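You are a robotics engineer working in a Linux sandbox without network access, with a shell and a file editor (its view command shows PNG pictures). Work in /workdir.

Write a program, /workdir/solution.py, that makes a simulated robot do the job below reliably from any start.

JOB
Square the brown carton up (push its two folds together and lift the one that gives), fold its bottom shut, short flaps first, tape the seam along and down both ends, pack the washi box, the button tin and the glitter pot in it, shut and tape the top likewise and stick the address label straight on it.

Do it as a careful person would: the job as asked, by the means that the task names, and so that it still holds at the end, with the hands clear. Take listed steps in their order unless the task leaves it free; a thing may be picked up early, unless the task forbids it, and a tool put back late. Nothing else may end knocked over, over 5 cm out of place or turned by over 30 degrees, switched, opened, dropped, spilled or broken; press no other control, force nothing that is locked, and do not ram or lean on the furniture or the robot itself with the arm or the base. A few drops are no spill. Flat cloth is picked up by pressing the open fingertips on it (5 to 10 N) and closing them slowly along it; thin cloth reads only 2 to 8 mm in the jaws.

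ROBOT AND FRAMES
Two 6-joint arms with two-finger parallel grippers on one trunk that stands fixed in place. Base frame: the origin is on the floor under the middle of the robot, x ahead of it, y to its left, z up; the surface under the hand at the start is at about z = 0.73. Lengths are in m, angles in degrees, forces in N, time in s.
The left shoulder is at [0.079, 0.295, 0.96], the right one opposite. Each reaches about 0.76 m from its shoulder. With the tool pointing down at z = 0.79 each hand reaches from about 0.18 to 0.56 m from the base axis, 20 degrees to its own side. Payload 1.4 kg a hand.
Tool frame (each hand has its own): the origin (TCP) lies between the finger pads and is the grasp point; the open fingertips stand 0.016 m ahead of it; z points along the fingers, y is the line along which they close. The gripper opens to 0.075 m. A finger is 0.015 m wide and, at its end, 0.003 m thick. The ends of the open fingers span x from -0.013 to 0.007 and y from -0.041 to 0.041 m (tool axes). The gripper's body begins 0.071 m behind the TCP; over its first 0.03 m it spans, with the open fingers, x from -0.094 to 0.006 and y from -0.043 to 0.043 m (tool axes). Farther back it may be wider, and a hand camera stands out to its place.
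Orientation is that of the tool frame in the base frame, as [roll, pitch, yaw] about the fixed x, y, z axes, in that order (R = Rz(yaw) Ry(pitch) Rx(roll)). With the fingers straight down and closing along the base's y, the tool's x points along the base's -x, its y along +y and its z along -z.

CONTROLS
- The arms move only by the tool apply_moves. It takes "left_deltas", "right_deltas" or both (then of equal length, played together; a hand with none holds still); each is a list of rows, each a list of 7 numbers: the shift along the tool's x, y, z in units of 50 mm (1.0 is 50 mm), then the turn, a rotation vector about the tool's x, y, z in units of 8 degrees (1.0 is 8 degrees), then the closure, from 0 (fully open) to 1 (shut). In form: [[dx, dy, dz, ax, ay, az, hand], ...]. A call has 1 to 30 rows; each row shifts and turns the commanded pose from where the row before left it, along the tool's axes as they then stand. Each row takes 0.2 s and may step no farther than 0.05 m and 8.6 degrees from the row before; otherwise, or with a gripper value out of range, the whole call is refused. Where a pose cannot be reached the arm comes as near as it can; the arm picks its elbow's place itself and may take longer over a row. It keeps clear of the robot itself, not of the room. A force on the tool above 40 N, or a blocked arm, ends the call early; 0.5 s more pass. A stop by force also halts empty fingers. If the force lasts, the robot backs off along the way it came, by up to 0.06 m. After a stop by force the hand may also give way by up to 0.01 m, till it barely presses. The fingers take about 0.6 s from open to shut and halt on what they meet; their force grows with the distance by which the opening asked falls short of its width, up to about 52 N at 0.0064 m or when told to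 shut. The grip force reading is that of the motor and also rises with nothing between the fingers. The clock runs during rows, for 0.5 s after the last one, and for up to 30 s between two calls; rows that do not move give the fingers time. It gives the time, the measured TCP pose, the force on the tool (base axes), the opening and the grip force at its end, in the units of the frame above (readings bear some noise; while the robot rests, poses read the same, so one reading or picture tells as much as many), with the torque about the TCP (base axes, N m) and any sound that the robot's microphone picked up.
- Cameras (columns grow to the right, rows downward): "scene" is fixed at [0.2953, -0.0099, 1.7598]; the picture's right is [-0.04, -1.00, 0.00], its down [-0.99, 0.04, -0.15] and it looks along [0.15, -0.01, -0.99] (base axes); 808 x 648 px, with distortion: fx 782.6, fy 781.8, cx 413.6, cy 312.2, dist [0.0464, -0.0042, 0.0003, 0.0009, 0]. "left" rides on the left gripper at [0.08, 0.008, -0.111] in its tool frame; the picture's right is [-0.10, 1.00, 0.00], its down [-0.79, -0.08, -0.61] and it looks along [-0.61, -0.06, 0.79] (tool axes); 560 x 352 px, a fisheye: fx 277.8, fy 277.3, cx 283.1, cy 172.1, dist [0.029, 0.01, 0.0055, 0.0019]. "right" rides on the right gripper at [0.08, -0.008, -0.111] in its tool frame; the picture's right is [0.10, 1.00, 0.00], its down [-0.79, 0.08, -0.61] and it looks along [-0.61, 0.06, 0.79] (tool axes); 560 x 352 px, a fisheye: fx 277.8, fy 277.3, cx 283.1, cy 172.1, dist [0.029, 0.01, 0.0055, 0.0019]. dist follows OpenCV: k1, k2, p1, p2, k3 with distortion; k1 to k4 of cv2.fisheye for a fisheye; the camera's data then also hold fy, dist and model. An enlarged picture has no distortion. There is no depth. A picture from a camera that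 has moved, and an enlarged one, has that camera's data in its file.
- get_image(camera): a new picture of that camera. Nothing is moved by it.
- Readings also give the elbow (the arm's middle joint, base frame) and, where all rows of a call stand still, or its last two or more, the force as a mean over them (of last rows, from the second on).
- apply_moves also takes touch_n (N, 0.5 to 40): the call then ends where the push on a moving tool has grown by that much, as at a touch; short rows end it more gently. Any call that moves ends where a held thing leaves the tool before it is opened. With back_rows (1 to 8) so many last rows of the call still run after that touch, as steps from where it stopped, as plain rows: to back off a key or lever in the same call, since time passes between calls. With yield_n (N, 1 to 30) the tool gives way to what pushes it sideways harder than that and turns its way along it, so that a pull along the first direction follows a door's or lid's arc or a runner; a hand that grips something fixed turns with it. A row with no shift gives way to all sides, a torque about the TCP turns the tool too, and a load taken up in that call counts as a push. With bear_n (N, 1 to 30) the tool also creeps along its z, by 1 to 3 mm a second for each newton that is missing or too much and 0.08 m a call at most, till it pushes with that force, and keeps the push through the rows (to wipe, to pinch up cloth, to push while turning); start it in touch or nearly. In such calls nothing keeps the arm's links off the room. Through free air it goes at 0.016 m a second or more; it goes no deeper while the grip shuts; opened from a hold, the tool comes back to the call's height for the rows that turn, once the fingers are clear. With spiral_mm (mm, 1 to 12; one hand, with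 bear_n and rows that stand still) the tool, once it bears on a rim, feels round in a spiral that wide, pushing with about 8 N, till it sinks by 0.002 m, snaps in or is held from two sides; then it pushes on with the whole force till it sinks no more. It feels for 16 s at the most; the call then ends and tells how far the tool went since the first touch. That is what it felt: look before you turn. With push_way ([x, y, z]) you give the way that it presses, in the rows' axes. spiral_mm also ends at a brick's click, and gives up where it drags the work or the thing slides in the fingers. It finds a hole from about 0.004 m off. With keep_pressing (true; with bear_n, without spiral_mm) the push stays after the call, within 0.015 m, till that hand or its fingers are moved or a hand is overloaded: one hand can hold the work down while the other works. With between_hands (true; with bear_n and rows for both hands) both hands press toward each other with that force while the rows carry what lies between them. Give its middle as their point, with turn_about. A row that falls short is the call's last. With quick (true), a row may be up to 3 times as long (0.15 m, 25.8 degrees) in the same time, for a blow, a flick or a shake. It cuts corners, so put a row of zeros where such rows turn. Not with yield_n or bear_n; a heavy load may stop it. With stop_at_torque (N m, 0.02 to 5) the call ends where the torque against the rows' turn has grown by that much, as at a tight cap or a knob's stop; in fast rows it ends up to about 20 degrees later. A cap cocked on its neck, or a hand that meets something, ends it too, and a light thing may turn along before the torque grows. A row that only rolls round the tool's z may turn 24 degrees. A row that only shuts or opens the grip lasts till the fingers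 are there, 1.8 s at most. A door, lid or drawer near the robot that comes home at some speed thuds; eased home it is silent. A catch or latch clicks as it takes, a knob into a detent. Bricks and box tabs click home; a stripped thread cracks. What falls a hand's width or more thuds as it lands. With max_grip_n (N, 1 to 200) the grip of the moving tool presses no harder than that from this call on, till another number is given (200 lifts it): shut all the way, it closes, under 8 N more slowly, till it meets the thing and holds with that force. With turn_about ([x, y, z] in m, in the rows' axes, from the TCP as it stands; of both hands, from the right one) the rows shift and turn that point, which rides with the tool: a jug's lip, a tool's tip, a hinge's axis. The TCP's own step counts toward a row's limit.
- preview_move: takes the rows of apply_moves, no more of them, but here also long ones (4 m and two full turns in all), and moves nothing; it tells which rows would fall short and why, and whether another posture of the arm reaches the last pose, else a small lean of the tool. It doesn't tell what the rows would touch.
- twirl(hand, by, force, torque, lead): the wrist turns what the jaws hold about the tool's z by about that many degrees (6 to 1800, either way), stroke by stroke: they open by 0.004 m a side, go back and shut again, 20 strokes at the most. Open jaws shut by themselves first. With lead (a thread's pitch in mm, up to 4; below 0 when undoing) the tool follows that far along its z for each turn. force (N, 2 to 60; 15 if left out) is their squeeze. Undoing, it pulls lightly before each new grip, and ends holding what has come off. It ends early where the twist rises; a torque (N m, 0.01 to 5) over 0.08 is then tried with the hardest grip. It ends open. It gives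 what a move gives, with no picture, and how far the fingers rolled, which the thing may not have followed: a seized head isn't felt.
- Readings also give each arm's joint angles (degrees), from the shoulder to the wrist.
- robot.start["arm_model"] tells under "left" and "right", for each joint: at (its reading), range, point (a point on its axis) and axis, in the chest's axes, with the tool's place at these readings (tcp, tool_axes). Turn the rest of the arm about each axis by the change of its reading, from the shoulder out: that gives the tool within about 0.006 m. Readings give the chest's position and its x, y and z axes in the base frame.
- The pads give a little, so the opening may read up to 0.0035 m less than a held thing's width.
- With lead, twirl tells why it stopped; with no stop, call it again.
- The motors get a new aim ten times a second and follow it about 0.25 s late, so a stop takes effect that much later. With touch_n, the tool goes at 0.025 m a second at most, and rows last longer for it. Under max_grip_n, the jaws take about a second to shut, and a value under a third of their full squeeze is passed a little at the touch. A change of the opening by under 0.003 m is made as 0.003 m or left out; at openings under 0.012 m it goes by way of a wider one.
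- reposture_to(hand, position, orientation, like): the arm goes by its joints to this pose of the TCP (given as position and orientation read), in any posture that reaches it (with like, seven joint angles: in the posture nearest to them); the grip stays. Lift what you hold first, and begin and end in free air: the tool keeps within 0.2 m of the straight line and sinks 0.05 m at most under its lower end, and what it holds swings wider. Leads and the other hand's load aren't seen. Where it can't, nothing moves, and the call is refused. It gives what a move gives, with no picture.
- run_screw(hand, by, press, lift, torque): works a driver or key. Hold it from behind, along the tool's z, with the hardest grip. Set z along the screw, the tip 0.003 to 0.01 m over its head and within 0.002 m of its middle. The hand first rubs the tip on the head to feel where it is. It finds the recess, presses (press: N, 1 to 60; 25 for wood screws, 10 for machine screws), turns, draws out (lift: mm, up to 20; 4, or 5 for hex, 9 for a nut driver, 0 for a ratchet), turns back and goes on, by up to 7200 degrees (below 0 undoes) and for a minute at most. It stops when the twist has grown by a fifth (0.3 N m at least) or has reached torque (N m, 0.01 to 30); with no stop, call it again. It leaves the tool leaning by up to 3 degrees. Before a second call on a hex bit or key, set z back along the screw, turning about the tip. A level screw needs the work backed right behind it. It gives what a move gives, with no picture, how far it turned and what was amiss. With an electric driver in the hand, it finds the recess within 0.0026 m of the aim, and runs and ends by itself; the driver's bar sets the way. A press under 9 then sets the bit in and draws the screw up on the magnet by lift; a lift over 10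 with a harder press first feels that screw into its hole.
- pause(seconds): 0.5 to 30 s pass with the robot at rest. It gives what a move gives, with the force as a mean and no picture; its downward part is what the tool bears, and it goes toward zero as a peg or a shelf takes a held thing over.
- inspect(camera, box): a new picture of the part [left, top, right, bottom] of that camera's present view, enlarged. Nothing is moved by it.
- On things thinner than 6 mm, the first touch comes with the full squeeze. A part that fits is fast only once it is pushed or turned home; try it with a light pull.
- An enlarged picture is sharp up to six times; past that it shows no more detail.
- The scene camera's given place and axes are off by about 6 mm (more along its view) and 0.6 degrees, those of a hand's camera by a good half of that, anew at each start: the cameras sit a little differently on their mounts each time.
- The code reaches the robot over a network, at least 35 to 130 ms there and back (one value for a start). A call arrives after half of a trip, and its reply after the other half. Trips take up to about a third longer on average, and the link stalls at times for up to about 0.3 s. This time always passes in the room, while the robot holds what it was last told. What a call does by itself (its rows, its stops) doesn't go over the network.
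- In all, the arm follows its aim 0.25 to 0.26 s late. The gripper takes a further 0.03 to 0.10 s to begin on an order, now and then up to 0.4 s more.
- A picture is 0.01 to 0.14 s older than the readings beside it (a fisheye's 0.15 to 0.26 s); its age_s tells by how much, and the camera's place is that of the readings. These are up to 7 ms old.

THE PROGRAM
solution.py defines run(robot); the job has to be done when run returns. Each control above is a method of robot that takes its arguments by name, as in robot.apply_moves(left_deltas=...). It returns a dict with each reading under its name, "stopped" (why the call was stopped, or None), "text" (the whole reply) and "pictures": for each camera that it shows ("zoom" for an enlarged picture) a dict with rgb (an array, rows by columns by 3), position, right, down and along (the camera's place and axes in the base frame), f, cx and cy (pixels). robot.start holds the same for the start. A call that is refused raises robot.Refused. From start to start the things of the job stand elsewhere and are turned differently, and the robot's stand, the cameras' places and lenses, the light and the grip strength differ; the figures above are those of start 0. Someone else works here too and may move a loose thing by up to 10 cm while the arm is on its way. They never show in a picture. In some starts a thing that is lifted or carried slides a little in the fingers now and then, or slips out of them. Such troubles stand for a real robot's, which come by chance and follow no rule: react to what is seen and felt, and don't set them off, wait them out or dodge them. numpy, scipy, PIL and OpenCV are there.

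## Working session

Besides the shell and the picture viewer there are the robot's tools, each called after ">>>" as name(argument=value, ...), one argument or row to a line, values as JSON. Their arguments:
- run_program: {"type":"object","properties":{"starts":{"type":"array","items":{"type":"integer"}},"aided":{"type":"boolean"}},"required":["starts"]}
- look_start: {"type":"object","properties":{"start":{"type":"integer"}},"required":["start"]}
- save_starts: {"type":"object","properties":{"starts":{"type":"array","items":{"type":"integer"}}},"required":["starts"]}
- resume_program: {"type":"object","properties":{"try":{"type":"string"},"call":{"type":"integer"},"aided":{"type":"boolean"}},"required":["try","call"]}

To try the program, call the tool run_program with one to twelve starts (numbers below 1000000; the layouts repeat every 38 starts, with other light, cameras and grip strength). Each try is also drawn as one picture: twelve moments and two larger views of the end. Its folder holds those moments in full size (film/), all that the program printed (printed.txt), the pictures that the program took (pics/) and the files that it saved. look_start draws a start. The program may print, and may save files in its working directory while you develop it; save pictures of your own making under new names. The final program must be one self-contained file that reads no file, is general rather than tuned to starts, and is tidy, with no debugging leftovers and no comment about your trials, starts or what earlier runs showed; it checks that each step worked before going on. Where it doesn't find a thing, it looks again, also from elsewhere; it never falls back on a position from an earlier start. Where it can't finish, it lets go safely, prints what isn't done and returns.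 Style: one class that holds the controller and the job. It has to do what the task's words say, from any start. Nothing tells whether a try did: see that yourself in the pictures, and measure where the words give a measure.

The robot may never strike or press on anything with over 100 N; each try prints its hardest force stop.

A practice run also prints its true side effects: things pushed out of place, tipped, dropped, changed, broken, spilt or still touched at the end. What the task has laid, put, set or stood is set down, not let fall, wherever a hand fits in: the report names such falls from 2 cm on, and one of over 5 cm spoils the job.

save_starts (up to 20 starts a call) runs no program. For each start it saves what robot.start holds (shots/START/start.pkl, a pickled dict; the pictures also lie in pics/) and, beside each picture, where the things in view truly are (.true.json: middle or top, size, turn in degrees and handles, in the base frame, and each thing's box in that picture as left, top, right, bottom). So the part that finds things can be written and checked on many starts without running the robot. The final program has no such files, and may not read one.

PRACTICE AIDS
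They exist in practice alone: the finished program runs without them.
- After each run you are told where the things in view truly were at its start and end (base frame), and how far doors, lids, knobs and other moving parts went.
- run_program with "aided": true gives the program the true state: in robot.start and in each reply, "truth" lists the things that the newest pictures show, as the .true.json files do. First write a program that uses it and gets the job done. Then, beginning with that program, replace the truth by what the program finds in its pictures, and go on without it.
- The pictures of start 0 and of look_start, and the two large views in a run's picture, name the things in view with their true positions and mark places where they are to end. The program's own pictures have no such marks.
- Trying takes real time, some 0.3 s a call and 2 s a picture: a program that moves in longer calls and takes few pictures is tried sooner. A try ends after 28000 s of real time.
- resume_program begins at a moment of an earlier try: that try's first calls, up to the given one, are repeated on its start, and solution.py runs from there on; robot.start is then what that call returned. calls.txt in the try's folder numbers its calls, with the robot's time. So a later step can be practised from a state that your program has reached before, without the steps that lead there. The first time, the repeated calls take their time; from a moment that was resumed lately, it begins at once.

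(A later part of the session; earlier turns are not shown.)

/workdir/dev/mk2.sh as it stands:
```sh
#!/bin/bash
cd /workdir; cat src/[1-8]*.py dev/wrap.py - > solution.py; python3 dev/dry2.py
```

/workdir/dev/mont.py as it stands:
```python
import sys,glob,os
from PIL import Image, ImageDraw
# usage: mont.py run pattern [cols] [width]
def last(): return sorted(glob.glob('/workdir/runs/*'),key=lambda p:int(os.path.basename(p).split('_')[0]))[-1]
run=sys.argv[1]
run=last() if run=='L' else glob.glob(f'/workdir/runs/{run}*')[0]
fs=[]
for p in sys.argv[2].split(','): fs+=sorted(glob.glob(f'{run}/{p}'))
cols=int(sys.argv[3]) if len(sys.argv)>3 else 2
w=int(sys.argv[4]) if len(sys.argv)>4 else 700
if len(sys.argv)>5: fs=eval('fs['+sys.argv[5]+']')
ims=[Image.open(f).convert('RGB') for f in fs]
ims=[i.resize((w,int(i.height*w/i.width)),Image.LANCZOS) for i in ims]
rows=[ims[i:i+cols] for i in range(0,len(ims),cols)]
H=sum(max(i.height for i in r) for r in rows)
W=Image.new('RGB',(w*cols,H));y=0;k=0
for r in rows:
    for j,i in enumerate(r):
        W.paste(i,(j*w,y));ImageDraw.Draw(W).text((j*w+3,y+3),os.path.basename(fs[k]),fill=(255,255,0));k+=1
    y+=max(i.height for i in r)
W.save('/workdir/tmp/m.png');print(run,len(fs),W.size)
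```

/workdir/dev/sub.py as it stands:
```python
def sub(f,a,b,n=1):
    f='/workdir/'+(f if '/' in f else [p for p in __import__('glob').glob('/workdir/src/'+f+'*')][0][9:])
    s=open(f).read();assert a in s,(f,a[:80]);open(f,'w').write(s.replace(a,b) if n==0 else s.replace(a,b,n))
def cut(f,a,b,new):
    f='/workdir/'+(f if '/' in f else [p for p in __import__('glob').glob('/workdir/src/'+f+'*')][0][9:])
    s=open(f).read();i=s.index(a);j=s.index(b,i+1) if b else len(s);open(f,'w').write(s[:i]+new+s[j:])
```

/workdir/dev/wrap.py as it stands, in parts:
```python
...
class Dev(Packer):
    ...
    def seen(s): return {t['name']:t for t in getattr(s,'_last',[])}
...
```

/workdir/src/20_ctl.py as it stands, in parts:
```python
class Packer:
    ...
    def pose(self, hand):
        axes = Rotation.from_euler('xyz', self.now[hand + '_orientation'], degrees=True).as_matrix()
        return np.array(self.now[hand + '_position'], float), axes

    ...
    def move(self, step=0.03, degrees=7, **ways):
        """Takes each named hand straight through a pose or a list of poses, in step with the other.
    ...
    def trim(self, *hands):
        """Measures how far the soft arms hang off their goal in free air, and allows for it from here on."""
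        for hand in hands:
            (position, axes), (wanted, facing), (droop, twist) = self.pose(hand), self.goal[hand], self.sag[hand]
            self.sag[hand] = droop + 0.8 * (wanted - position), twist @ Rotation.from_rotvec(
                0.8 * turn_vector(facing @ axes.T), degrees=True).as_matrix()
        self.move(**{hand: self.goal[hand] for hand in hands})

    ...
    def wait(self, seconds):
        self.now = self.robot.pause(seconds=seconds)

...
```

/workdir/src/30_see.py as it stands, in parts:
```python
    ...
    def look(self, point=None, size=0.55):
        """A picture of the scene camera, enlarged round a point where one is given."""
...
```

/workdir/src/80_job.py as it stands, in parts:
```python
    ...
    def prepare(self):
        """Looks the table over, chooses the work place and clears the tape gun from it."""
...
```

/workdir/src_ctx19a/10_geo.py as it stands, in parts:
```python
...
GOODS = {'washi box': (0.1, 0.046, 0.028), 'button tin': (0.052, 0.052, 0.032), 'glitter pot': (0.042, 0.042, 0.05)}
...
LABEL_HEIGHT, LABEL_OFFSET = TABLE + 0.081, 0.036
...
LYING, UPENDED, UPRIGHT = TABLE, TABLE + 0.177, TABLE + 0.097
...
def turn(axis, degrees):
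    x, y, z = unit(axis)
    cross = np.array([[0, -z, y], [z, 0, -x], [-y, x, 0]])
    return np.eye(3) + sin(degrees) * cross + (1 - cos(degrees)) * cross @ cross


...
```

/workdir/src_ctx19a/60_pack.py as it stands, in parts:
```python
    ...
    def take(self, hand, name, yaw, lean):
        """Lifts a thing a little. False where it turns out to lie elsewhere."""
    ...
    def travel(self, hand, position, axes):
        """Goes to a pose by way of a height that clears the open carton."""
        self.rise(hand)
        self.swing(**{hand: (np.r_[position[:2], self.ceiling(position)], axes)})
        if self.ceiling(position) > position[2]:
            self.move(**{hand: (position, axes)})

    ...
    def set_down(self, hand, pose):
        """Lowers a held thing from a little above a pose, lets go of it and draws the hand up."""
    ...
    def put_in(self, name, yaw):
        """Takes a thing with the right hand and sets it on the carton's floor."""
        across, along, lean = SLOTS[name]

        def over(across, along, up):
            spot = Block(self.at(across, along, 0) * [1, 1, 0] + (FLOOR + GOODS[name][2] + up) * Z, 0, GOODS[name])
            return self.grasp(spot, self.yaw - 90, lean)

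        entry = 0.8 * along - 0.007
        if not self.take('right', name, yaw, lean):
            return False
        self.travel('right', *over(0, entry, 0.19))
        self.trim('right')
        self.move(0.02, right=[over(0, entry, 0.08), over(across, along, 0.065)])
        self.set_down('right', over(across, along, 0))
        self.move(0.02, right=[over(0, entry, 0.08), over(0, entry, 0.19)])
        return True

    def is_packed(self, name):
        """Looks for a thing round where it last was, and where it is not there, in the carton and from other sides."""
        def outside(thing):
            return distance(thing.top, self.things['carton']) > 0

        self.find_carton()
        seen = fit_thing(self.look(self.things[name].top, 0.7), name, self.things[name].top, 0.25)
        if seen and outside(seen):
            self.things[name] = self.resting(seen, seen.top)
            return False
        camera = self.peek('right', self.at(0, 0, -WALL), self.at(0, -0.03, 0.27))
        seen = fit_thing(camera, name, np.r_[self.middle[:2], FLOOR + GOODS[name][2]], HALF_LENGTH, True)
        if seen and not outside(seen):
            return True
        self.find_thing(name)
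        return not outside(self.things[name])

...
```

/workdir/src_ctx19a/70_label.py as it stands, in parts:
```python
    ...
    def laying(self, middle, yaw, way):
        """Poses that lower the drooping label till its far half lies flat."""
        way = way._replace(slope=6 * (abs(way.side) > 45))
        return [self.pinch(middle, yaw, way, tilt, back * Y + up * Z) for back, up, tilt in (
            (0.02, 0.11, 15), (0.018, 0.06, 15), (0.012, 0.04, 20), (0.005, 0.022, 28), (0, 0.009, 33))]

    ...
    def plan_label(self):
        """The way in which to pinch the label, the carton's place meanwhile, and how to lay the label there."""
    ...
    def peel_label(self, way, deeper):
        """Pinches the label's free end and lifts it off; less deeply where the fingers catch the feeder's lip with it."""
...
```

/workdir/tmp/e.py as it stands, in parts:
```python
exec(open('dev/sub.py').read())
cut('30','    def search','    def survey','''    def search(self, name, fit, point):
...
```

View /workdir/tmp/m.png

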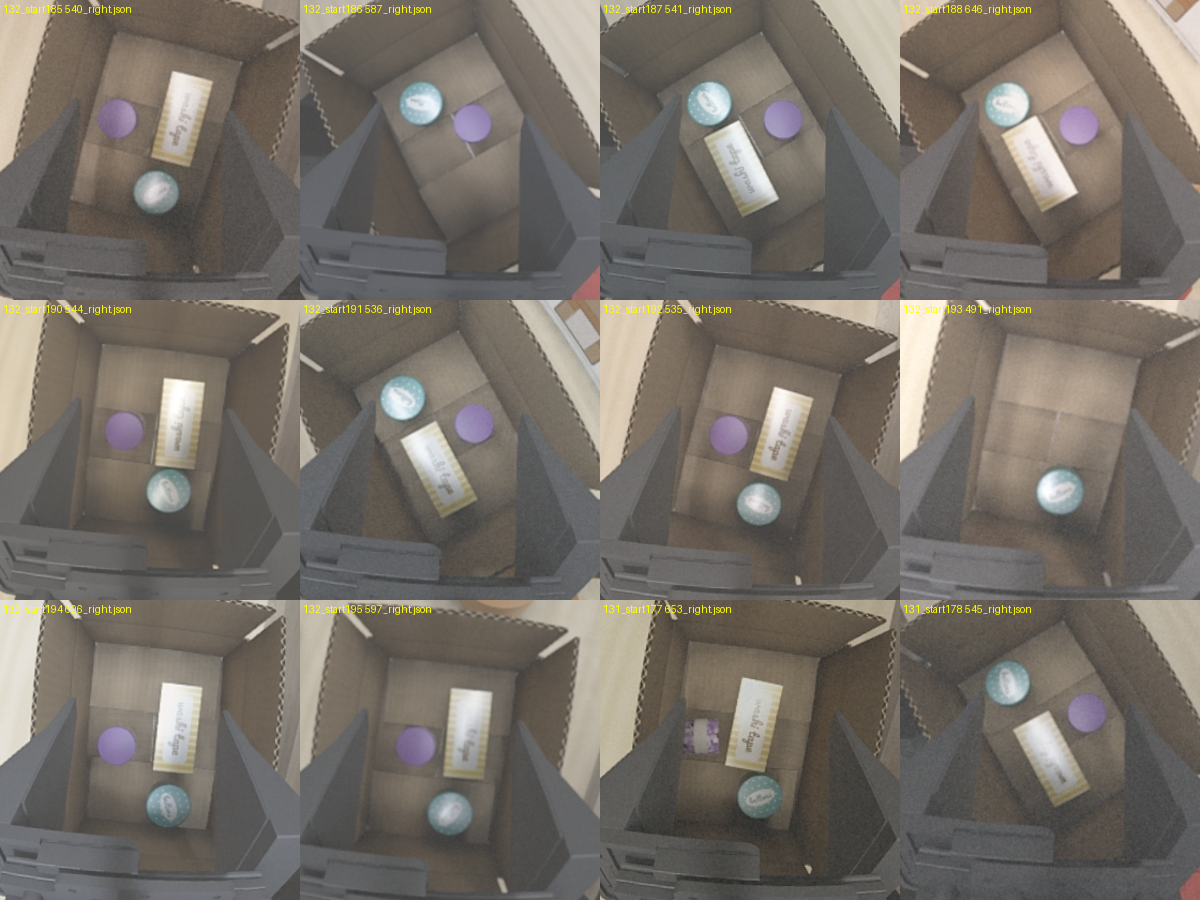

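```bash
cd /workdir && ls runs/132_start193/pics/*.png | xargs -n1 basename | awk -F_ '$1>480&&$1<760' | tr '\n' ' '; grep -v "apply_moves$\|inspect\|pause\|get_image" runs/132_start193/calls.txt | head -20;  grep -v "apply_moves$\|inspect\|pause\|get_image" runs/132_start186/calls.txt | head -20; python3 dev/mont.py 132_start193 "pics/[56]??_right.png,pics/[56]??_left.png" 4 320
```

```text
486_zoom.png 487_zoom.png 491_right.png 493_zoom.png 494_zoom.png 495_zoom.png 496_zoom.png 500_left.png 515_zoom.png 519_right.png 522_zoom.png 527_right.png 550_zoom.png 551_zoom.png 553_zoom.png 557_right.png 581_zoom.png 582_zoom.png 583_zoom.png 587_right.png 603_zoom.png 604_zoom.png 608_right.png 611_zoom.png 612_zoom.png 613_zoom.png 620_zoom.png 621_zoom.png 625_left.png 639_zoom.png 644_right.png 660_zoom.png 661_zoom.png 665_right.png 667_zoom.png 676_zoom.png 689_zoom.png 710_zoom.png 718_zoom.png 722_right.png 727_right.png 742_right.png 744_zoom.png 752_zoom.png 756_right.png 495 941.4 s reposture_to
496 942.2 s reposture_to
524 998.2 s reposture_to
525 999.0 s reposture_to
605 1081.5 s reposture_to
606 1082.3 s reposture_to
636 1127.8 s reposture_to
637 1128.6 s reposture_to
667 1173.7 s reposture_to
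668 1174.5 s reposture_to
/workdir/runs/132_start193 9 (1280, 603)
```

View /workdir/tmp/m.png

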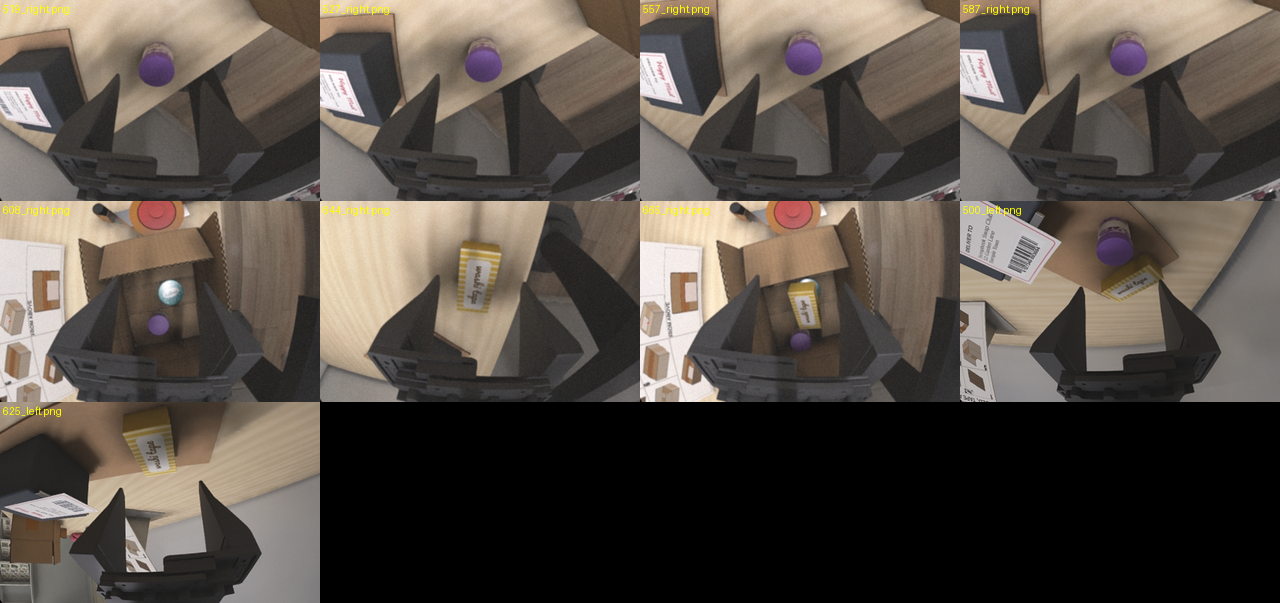

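```bash
cd /workdir && python3 dev/mont.py 132_start193 "pics/522_zoom.png,pics/550_zoom.png,pics/553_zoom.png,pics/581_zoom.png,pics/603_zoom.png,pics/660_zoom.png,pics/676_zoom.png,pics/689_zoom.png" 4 320; sed -n 476,530p runs/132_start193/calls.txt | tr '\n' ';'
```

```text
/workdir/runs/132_start193 8 (1280, 512)
476 901.4 s apply_moves;477 903.0 s apply_moves;478 904.5 s apply_moves;479 910.9 s apply_moves;480 911.7 s apply_moves;481 912.5 s apply_moves;482 914.8 s apply_moves;483 916.3 s apply_moves;484 917.4 s apply_moves;485 918.8 s apply_moves;486 925.1 s apply_moves;487 926.6 s apply_moves;488 927.8 s apply_moves;489 928.6 s apply_moves;490 930.1 s apply_moves;491 930.9 s apply_moves;492 932.3 s apply_moves;493 934.0 s apply_moves;494 940.5 s apply_moves;495 941.4 s reposture_to;496 942.2 s reposture_to;497 942.4 s inspect;498 943.5 s inspect;499 943.7 s inspect;500 951.3 s apply_moves;501 952.5 s apply_moves;502 953.3 s apply_moves;503 953.4 s get_image;504 955.3 s apply_moves;505 958.5 s apply_moves;506 960.2 s apply_moves;507 961.4 s apply_moves;508 967.5 s apply_moves;509 968.3 s apply_moves;510 969.2 s apply_moves;511 971.4 s apply_moves;512 973.3 s apply_moves;513 974.3 s apply_moves;514 975.6 s apply_moves;515 981.8 s apply_moves;516 983.2 s apply_moves;517 984.4 s apply_moves;518 985.3 s apply_moves;519 986.7 s apply_moves;520 987.7 s apply_moves;521 989.2 s apply_moves;522 990.6 s apply_moves;523 997.4 s apply_moves;524 998.2 s reposture_to;525 999.0 s reposture_to;526 999.2 s inspect;527 1000.2 s inspect;528 1000.5 s inspect;529 1008.0 s apply_moves;530 1009.2 s apply_moves;
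```

View /workdir/tmp/m.png

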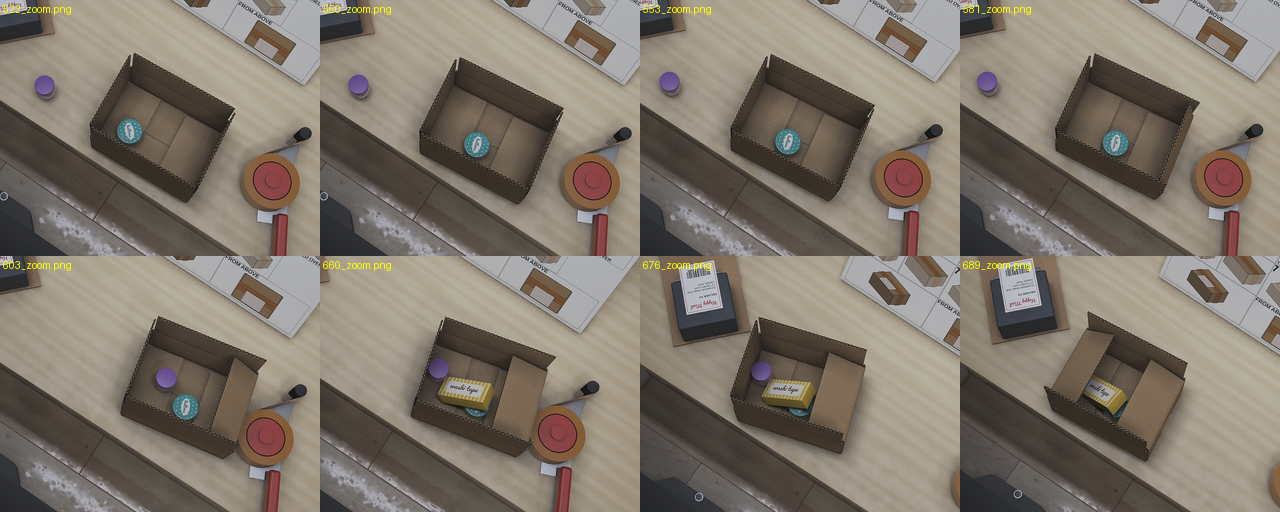

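```bash
cd /workdir && ls runs/132_start186/pics/*.png | xargs -n1 basename | awk -F_ '$1>585&&$1<800' | tr '\n' ' '; python3 dev/mont.py 132_start186 "pics/6[2-9]?_*.png,pics/7[0-5]?_*.png" 5 256
```

```text
587_right.png 589_zoom.png 590_zoom.png 591_zoom.png 598_zoom.png 599_zoom.png 603_left.png 606_zoom.png 610_left.png 625_zoom.png 629_right.png 632_zoom.png 636_right.png 662_zoom.png 663_zoom.png 664_zoom.png 668_right.png 694_zoom.png 695_zoom.png 696_zoom.png 700_right.png 726_zoom.png 727_zoom.png 728_zoom.png 732_right.png 748_zoom.png 749_zoom.png 753_right.png 755_zoom.png 764_zoom.png 774_zoom.png 795_zoom.png /workdir/runs/132_start186 20 (1280, 820)
```

View /workdir/tmp/m.png

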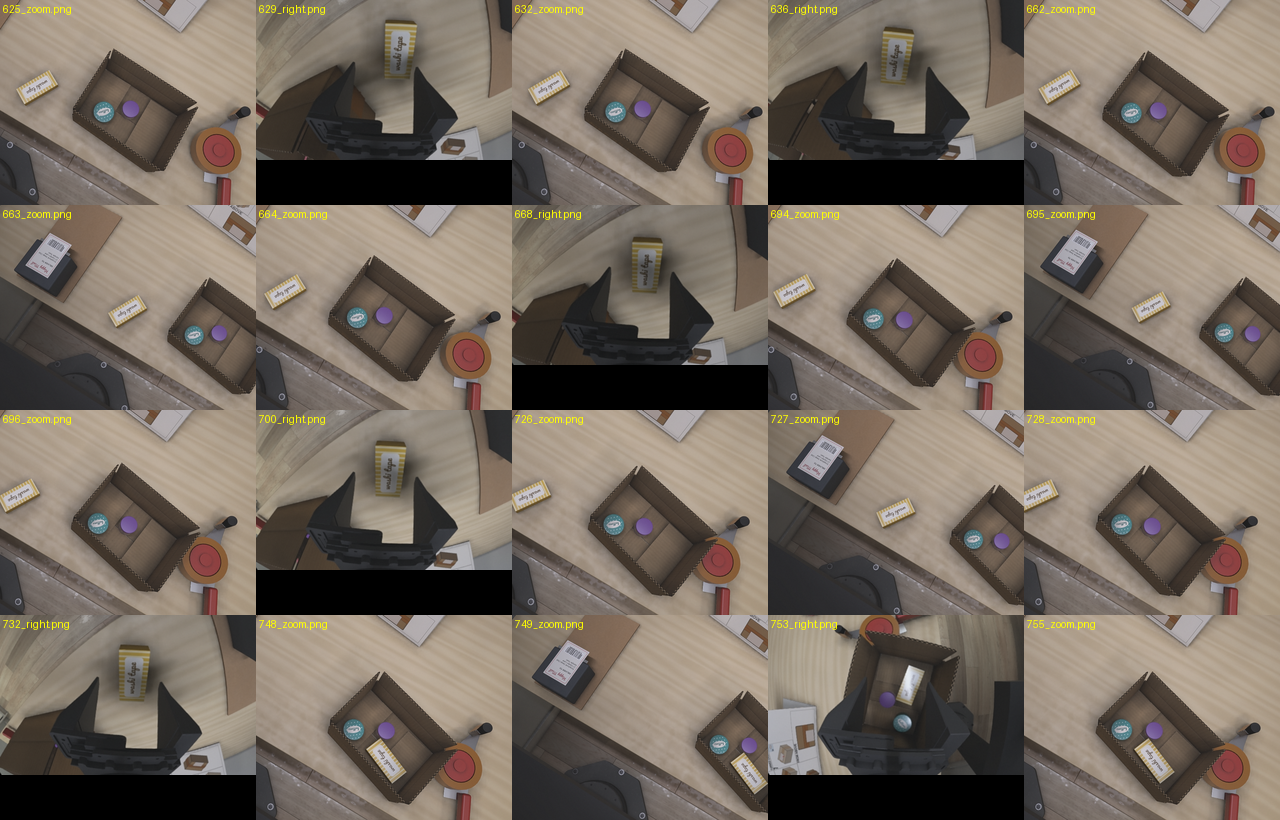

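```bash
cd /workdir && python3 - <<'P'
exec(open('dev/sub.py').read())
cut('60',"        entry = 0.8 * along - 0.007","    def is_packed","""        # The hand barely fits: its body passes the flaps' tips first, and then, after a step aside, its camera.
        entry, low = (across / 2, along + (-0.02 if lean else 0.02)), 0.087 - GOODS[name][2]
        if not self.take('right', name, yaw, lean):
            return False
        self.travel('right', *over(*entry, 0.19))
        self.trim('right')
        self.move(0.02, right=over(*entry, low))
        self.move(0.012, right=over(across, along, low))
        self.set_down('right', over(across, along, 0))
        self.move(0.02, right=[over(*entry, 0.08), over(*entry, 0.19)])
        return True

""")
P
ls runs/132_start185/pics/*.png | xargs -n1 basename | sort -n | tail -12 | tr '\n' ' '; python3 dev/mont.py 132_start185 "pics/*_zoom.png" 4 320 -7:
```

```text
728_zoom.png 737_zoom.png 738_zoom.png 750_zoom.png 752_zoom.png 754_zoom.png 773_zoom.png 774_zoom.png 775_zoom.png 779_right.png 784_right.png 798_right.png /workdir/runs/132_start185 7 (1280, 512)
```

View /workdir/tmp/m.png

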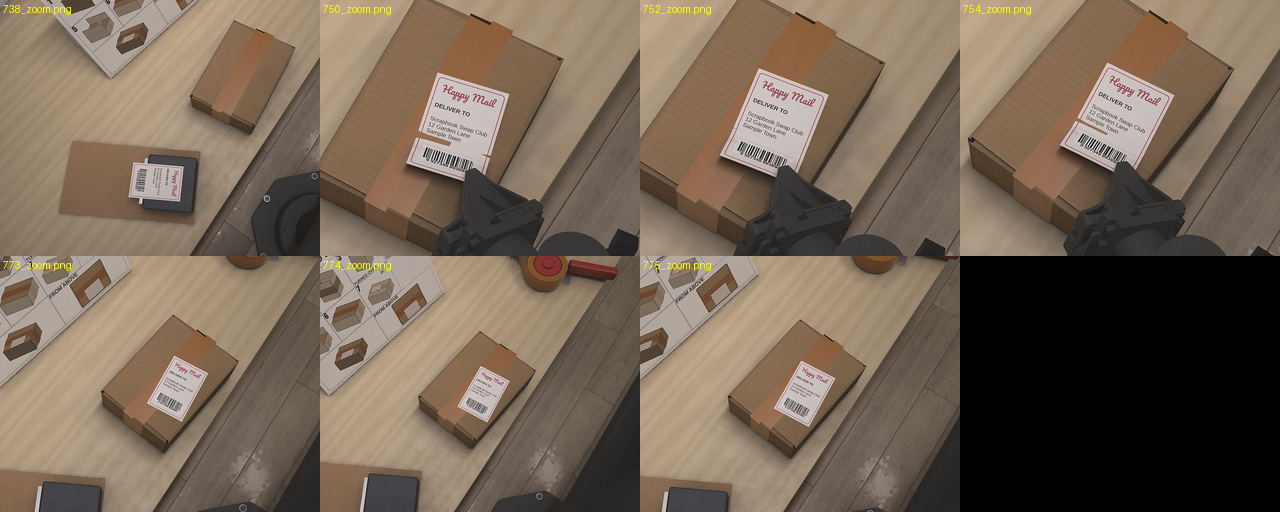

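```bash
cd /workdir && export OMP_NUM_THREADS=1 && cat > tmp/hover.py <<'P'
class H(Dev):
    def bring_gun(s,p): pass
    def hover(s):
        s.yaw=0;s.level=UPRIGHT
        way,place,(yaw,flap,roll)=s.plan_label()
        s.peel_label(way,-0.001);hand=way.hand
        middle=np.r_[place[:2],UPRIGHT+0.004]+flap*LABEL_OFFSET*turn(Z,yaw)@X
        poses=s.laying(middle,yaw,way);s.travel(hand,*poses[0]);s.move(0.015,**{hand:poses[1]});s.trim(hand);out=[]
        for k,by in ((1,0),(1,8),(1,-8),(2,0)):
            s.move(0.008,3,**{hand:s.laying(middle,yaw+by,way)[k]});s.wait(1)
            c=s.look(middle+0.03*Z,0.3)
            out.append(dict(c=dict(c,tints=None),wood=s.wood['scene'],pose=s.pose(hand),goal=s.goal[hand],middle=middle,yaw=yaw+by,way=tuple(way),k=k,t=s.seen().get('address label')))
        pickle.dump(out,open('hover.pkl','wb'))
    def park(s,*a):
        if s.closure!=getattr(s,'_no',0): Dev.park(s,*a)
def run(robot):
    b=H(robot);b.prepare();b.hover()
P
dev/mk2.sh < tmp/hover.py | tail -2
```

```text
label left 0 0 20 -1 [ 470 -150] [210   1  70]Traceback (most recent call last):
  File "/workdir/dev/dry2.py", line 50, in <module>
    f=Fake();S.run(f);print('dry ok',f.n,'calls',round(f.r['clock']),'s')
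             ~~~~~^^^
  File "/workdir/solution.py", line 2135, in run
    b=H(robot);b.prepare();b.hover()
                           ~~~~~~~^^
  File "/workdir/solution.py", line 2124, in hover
    s.peel_label(way,-0.001);hand=way.hand
    ~~~~~~~~~~~~^^^^^^^^^^^^
  File "/workdir/solution.py", line 1707, in peel_label
    raise InterruptedError('the fingers did not get the label alone')
InterruptedError: the fingers did not get the label alone
```

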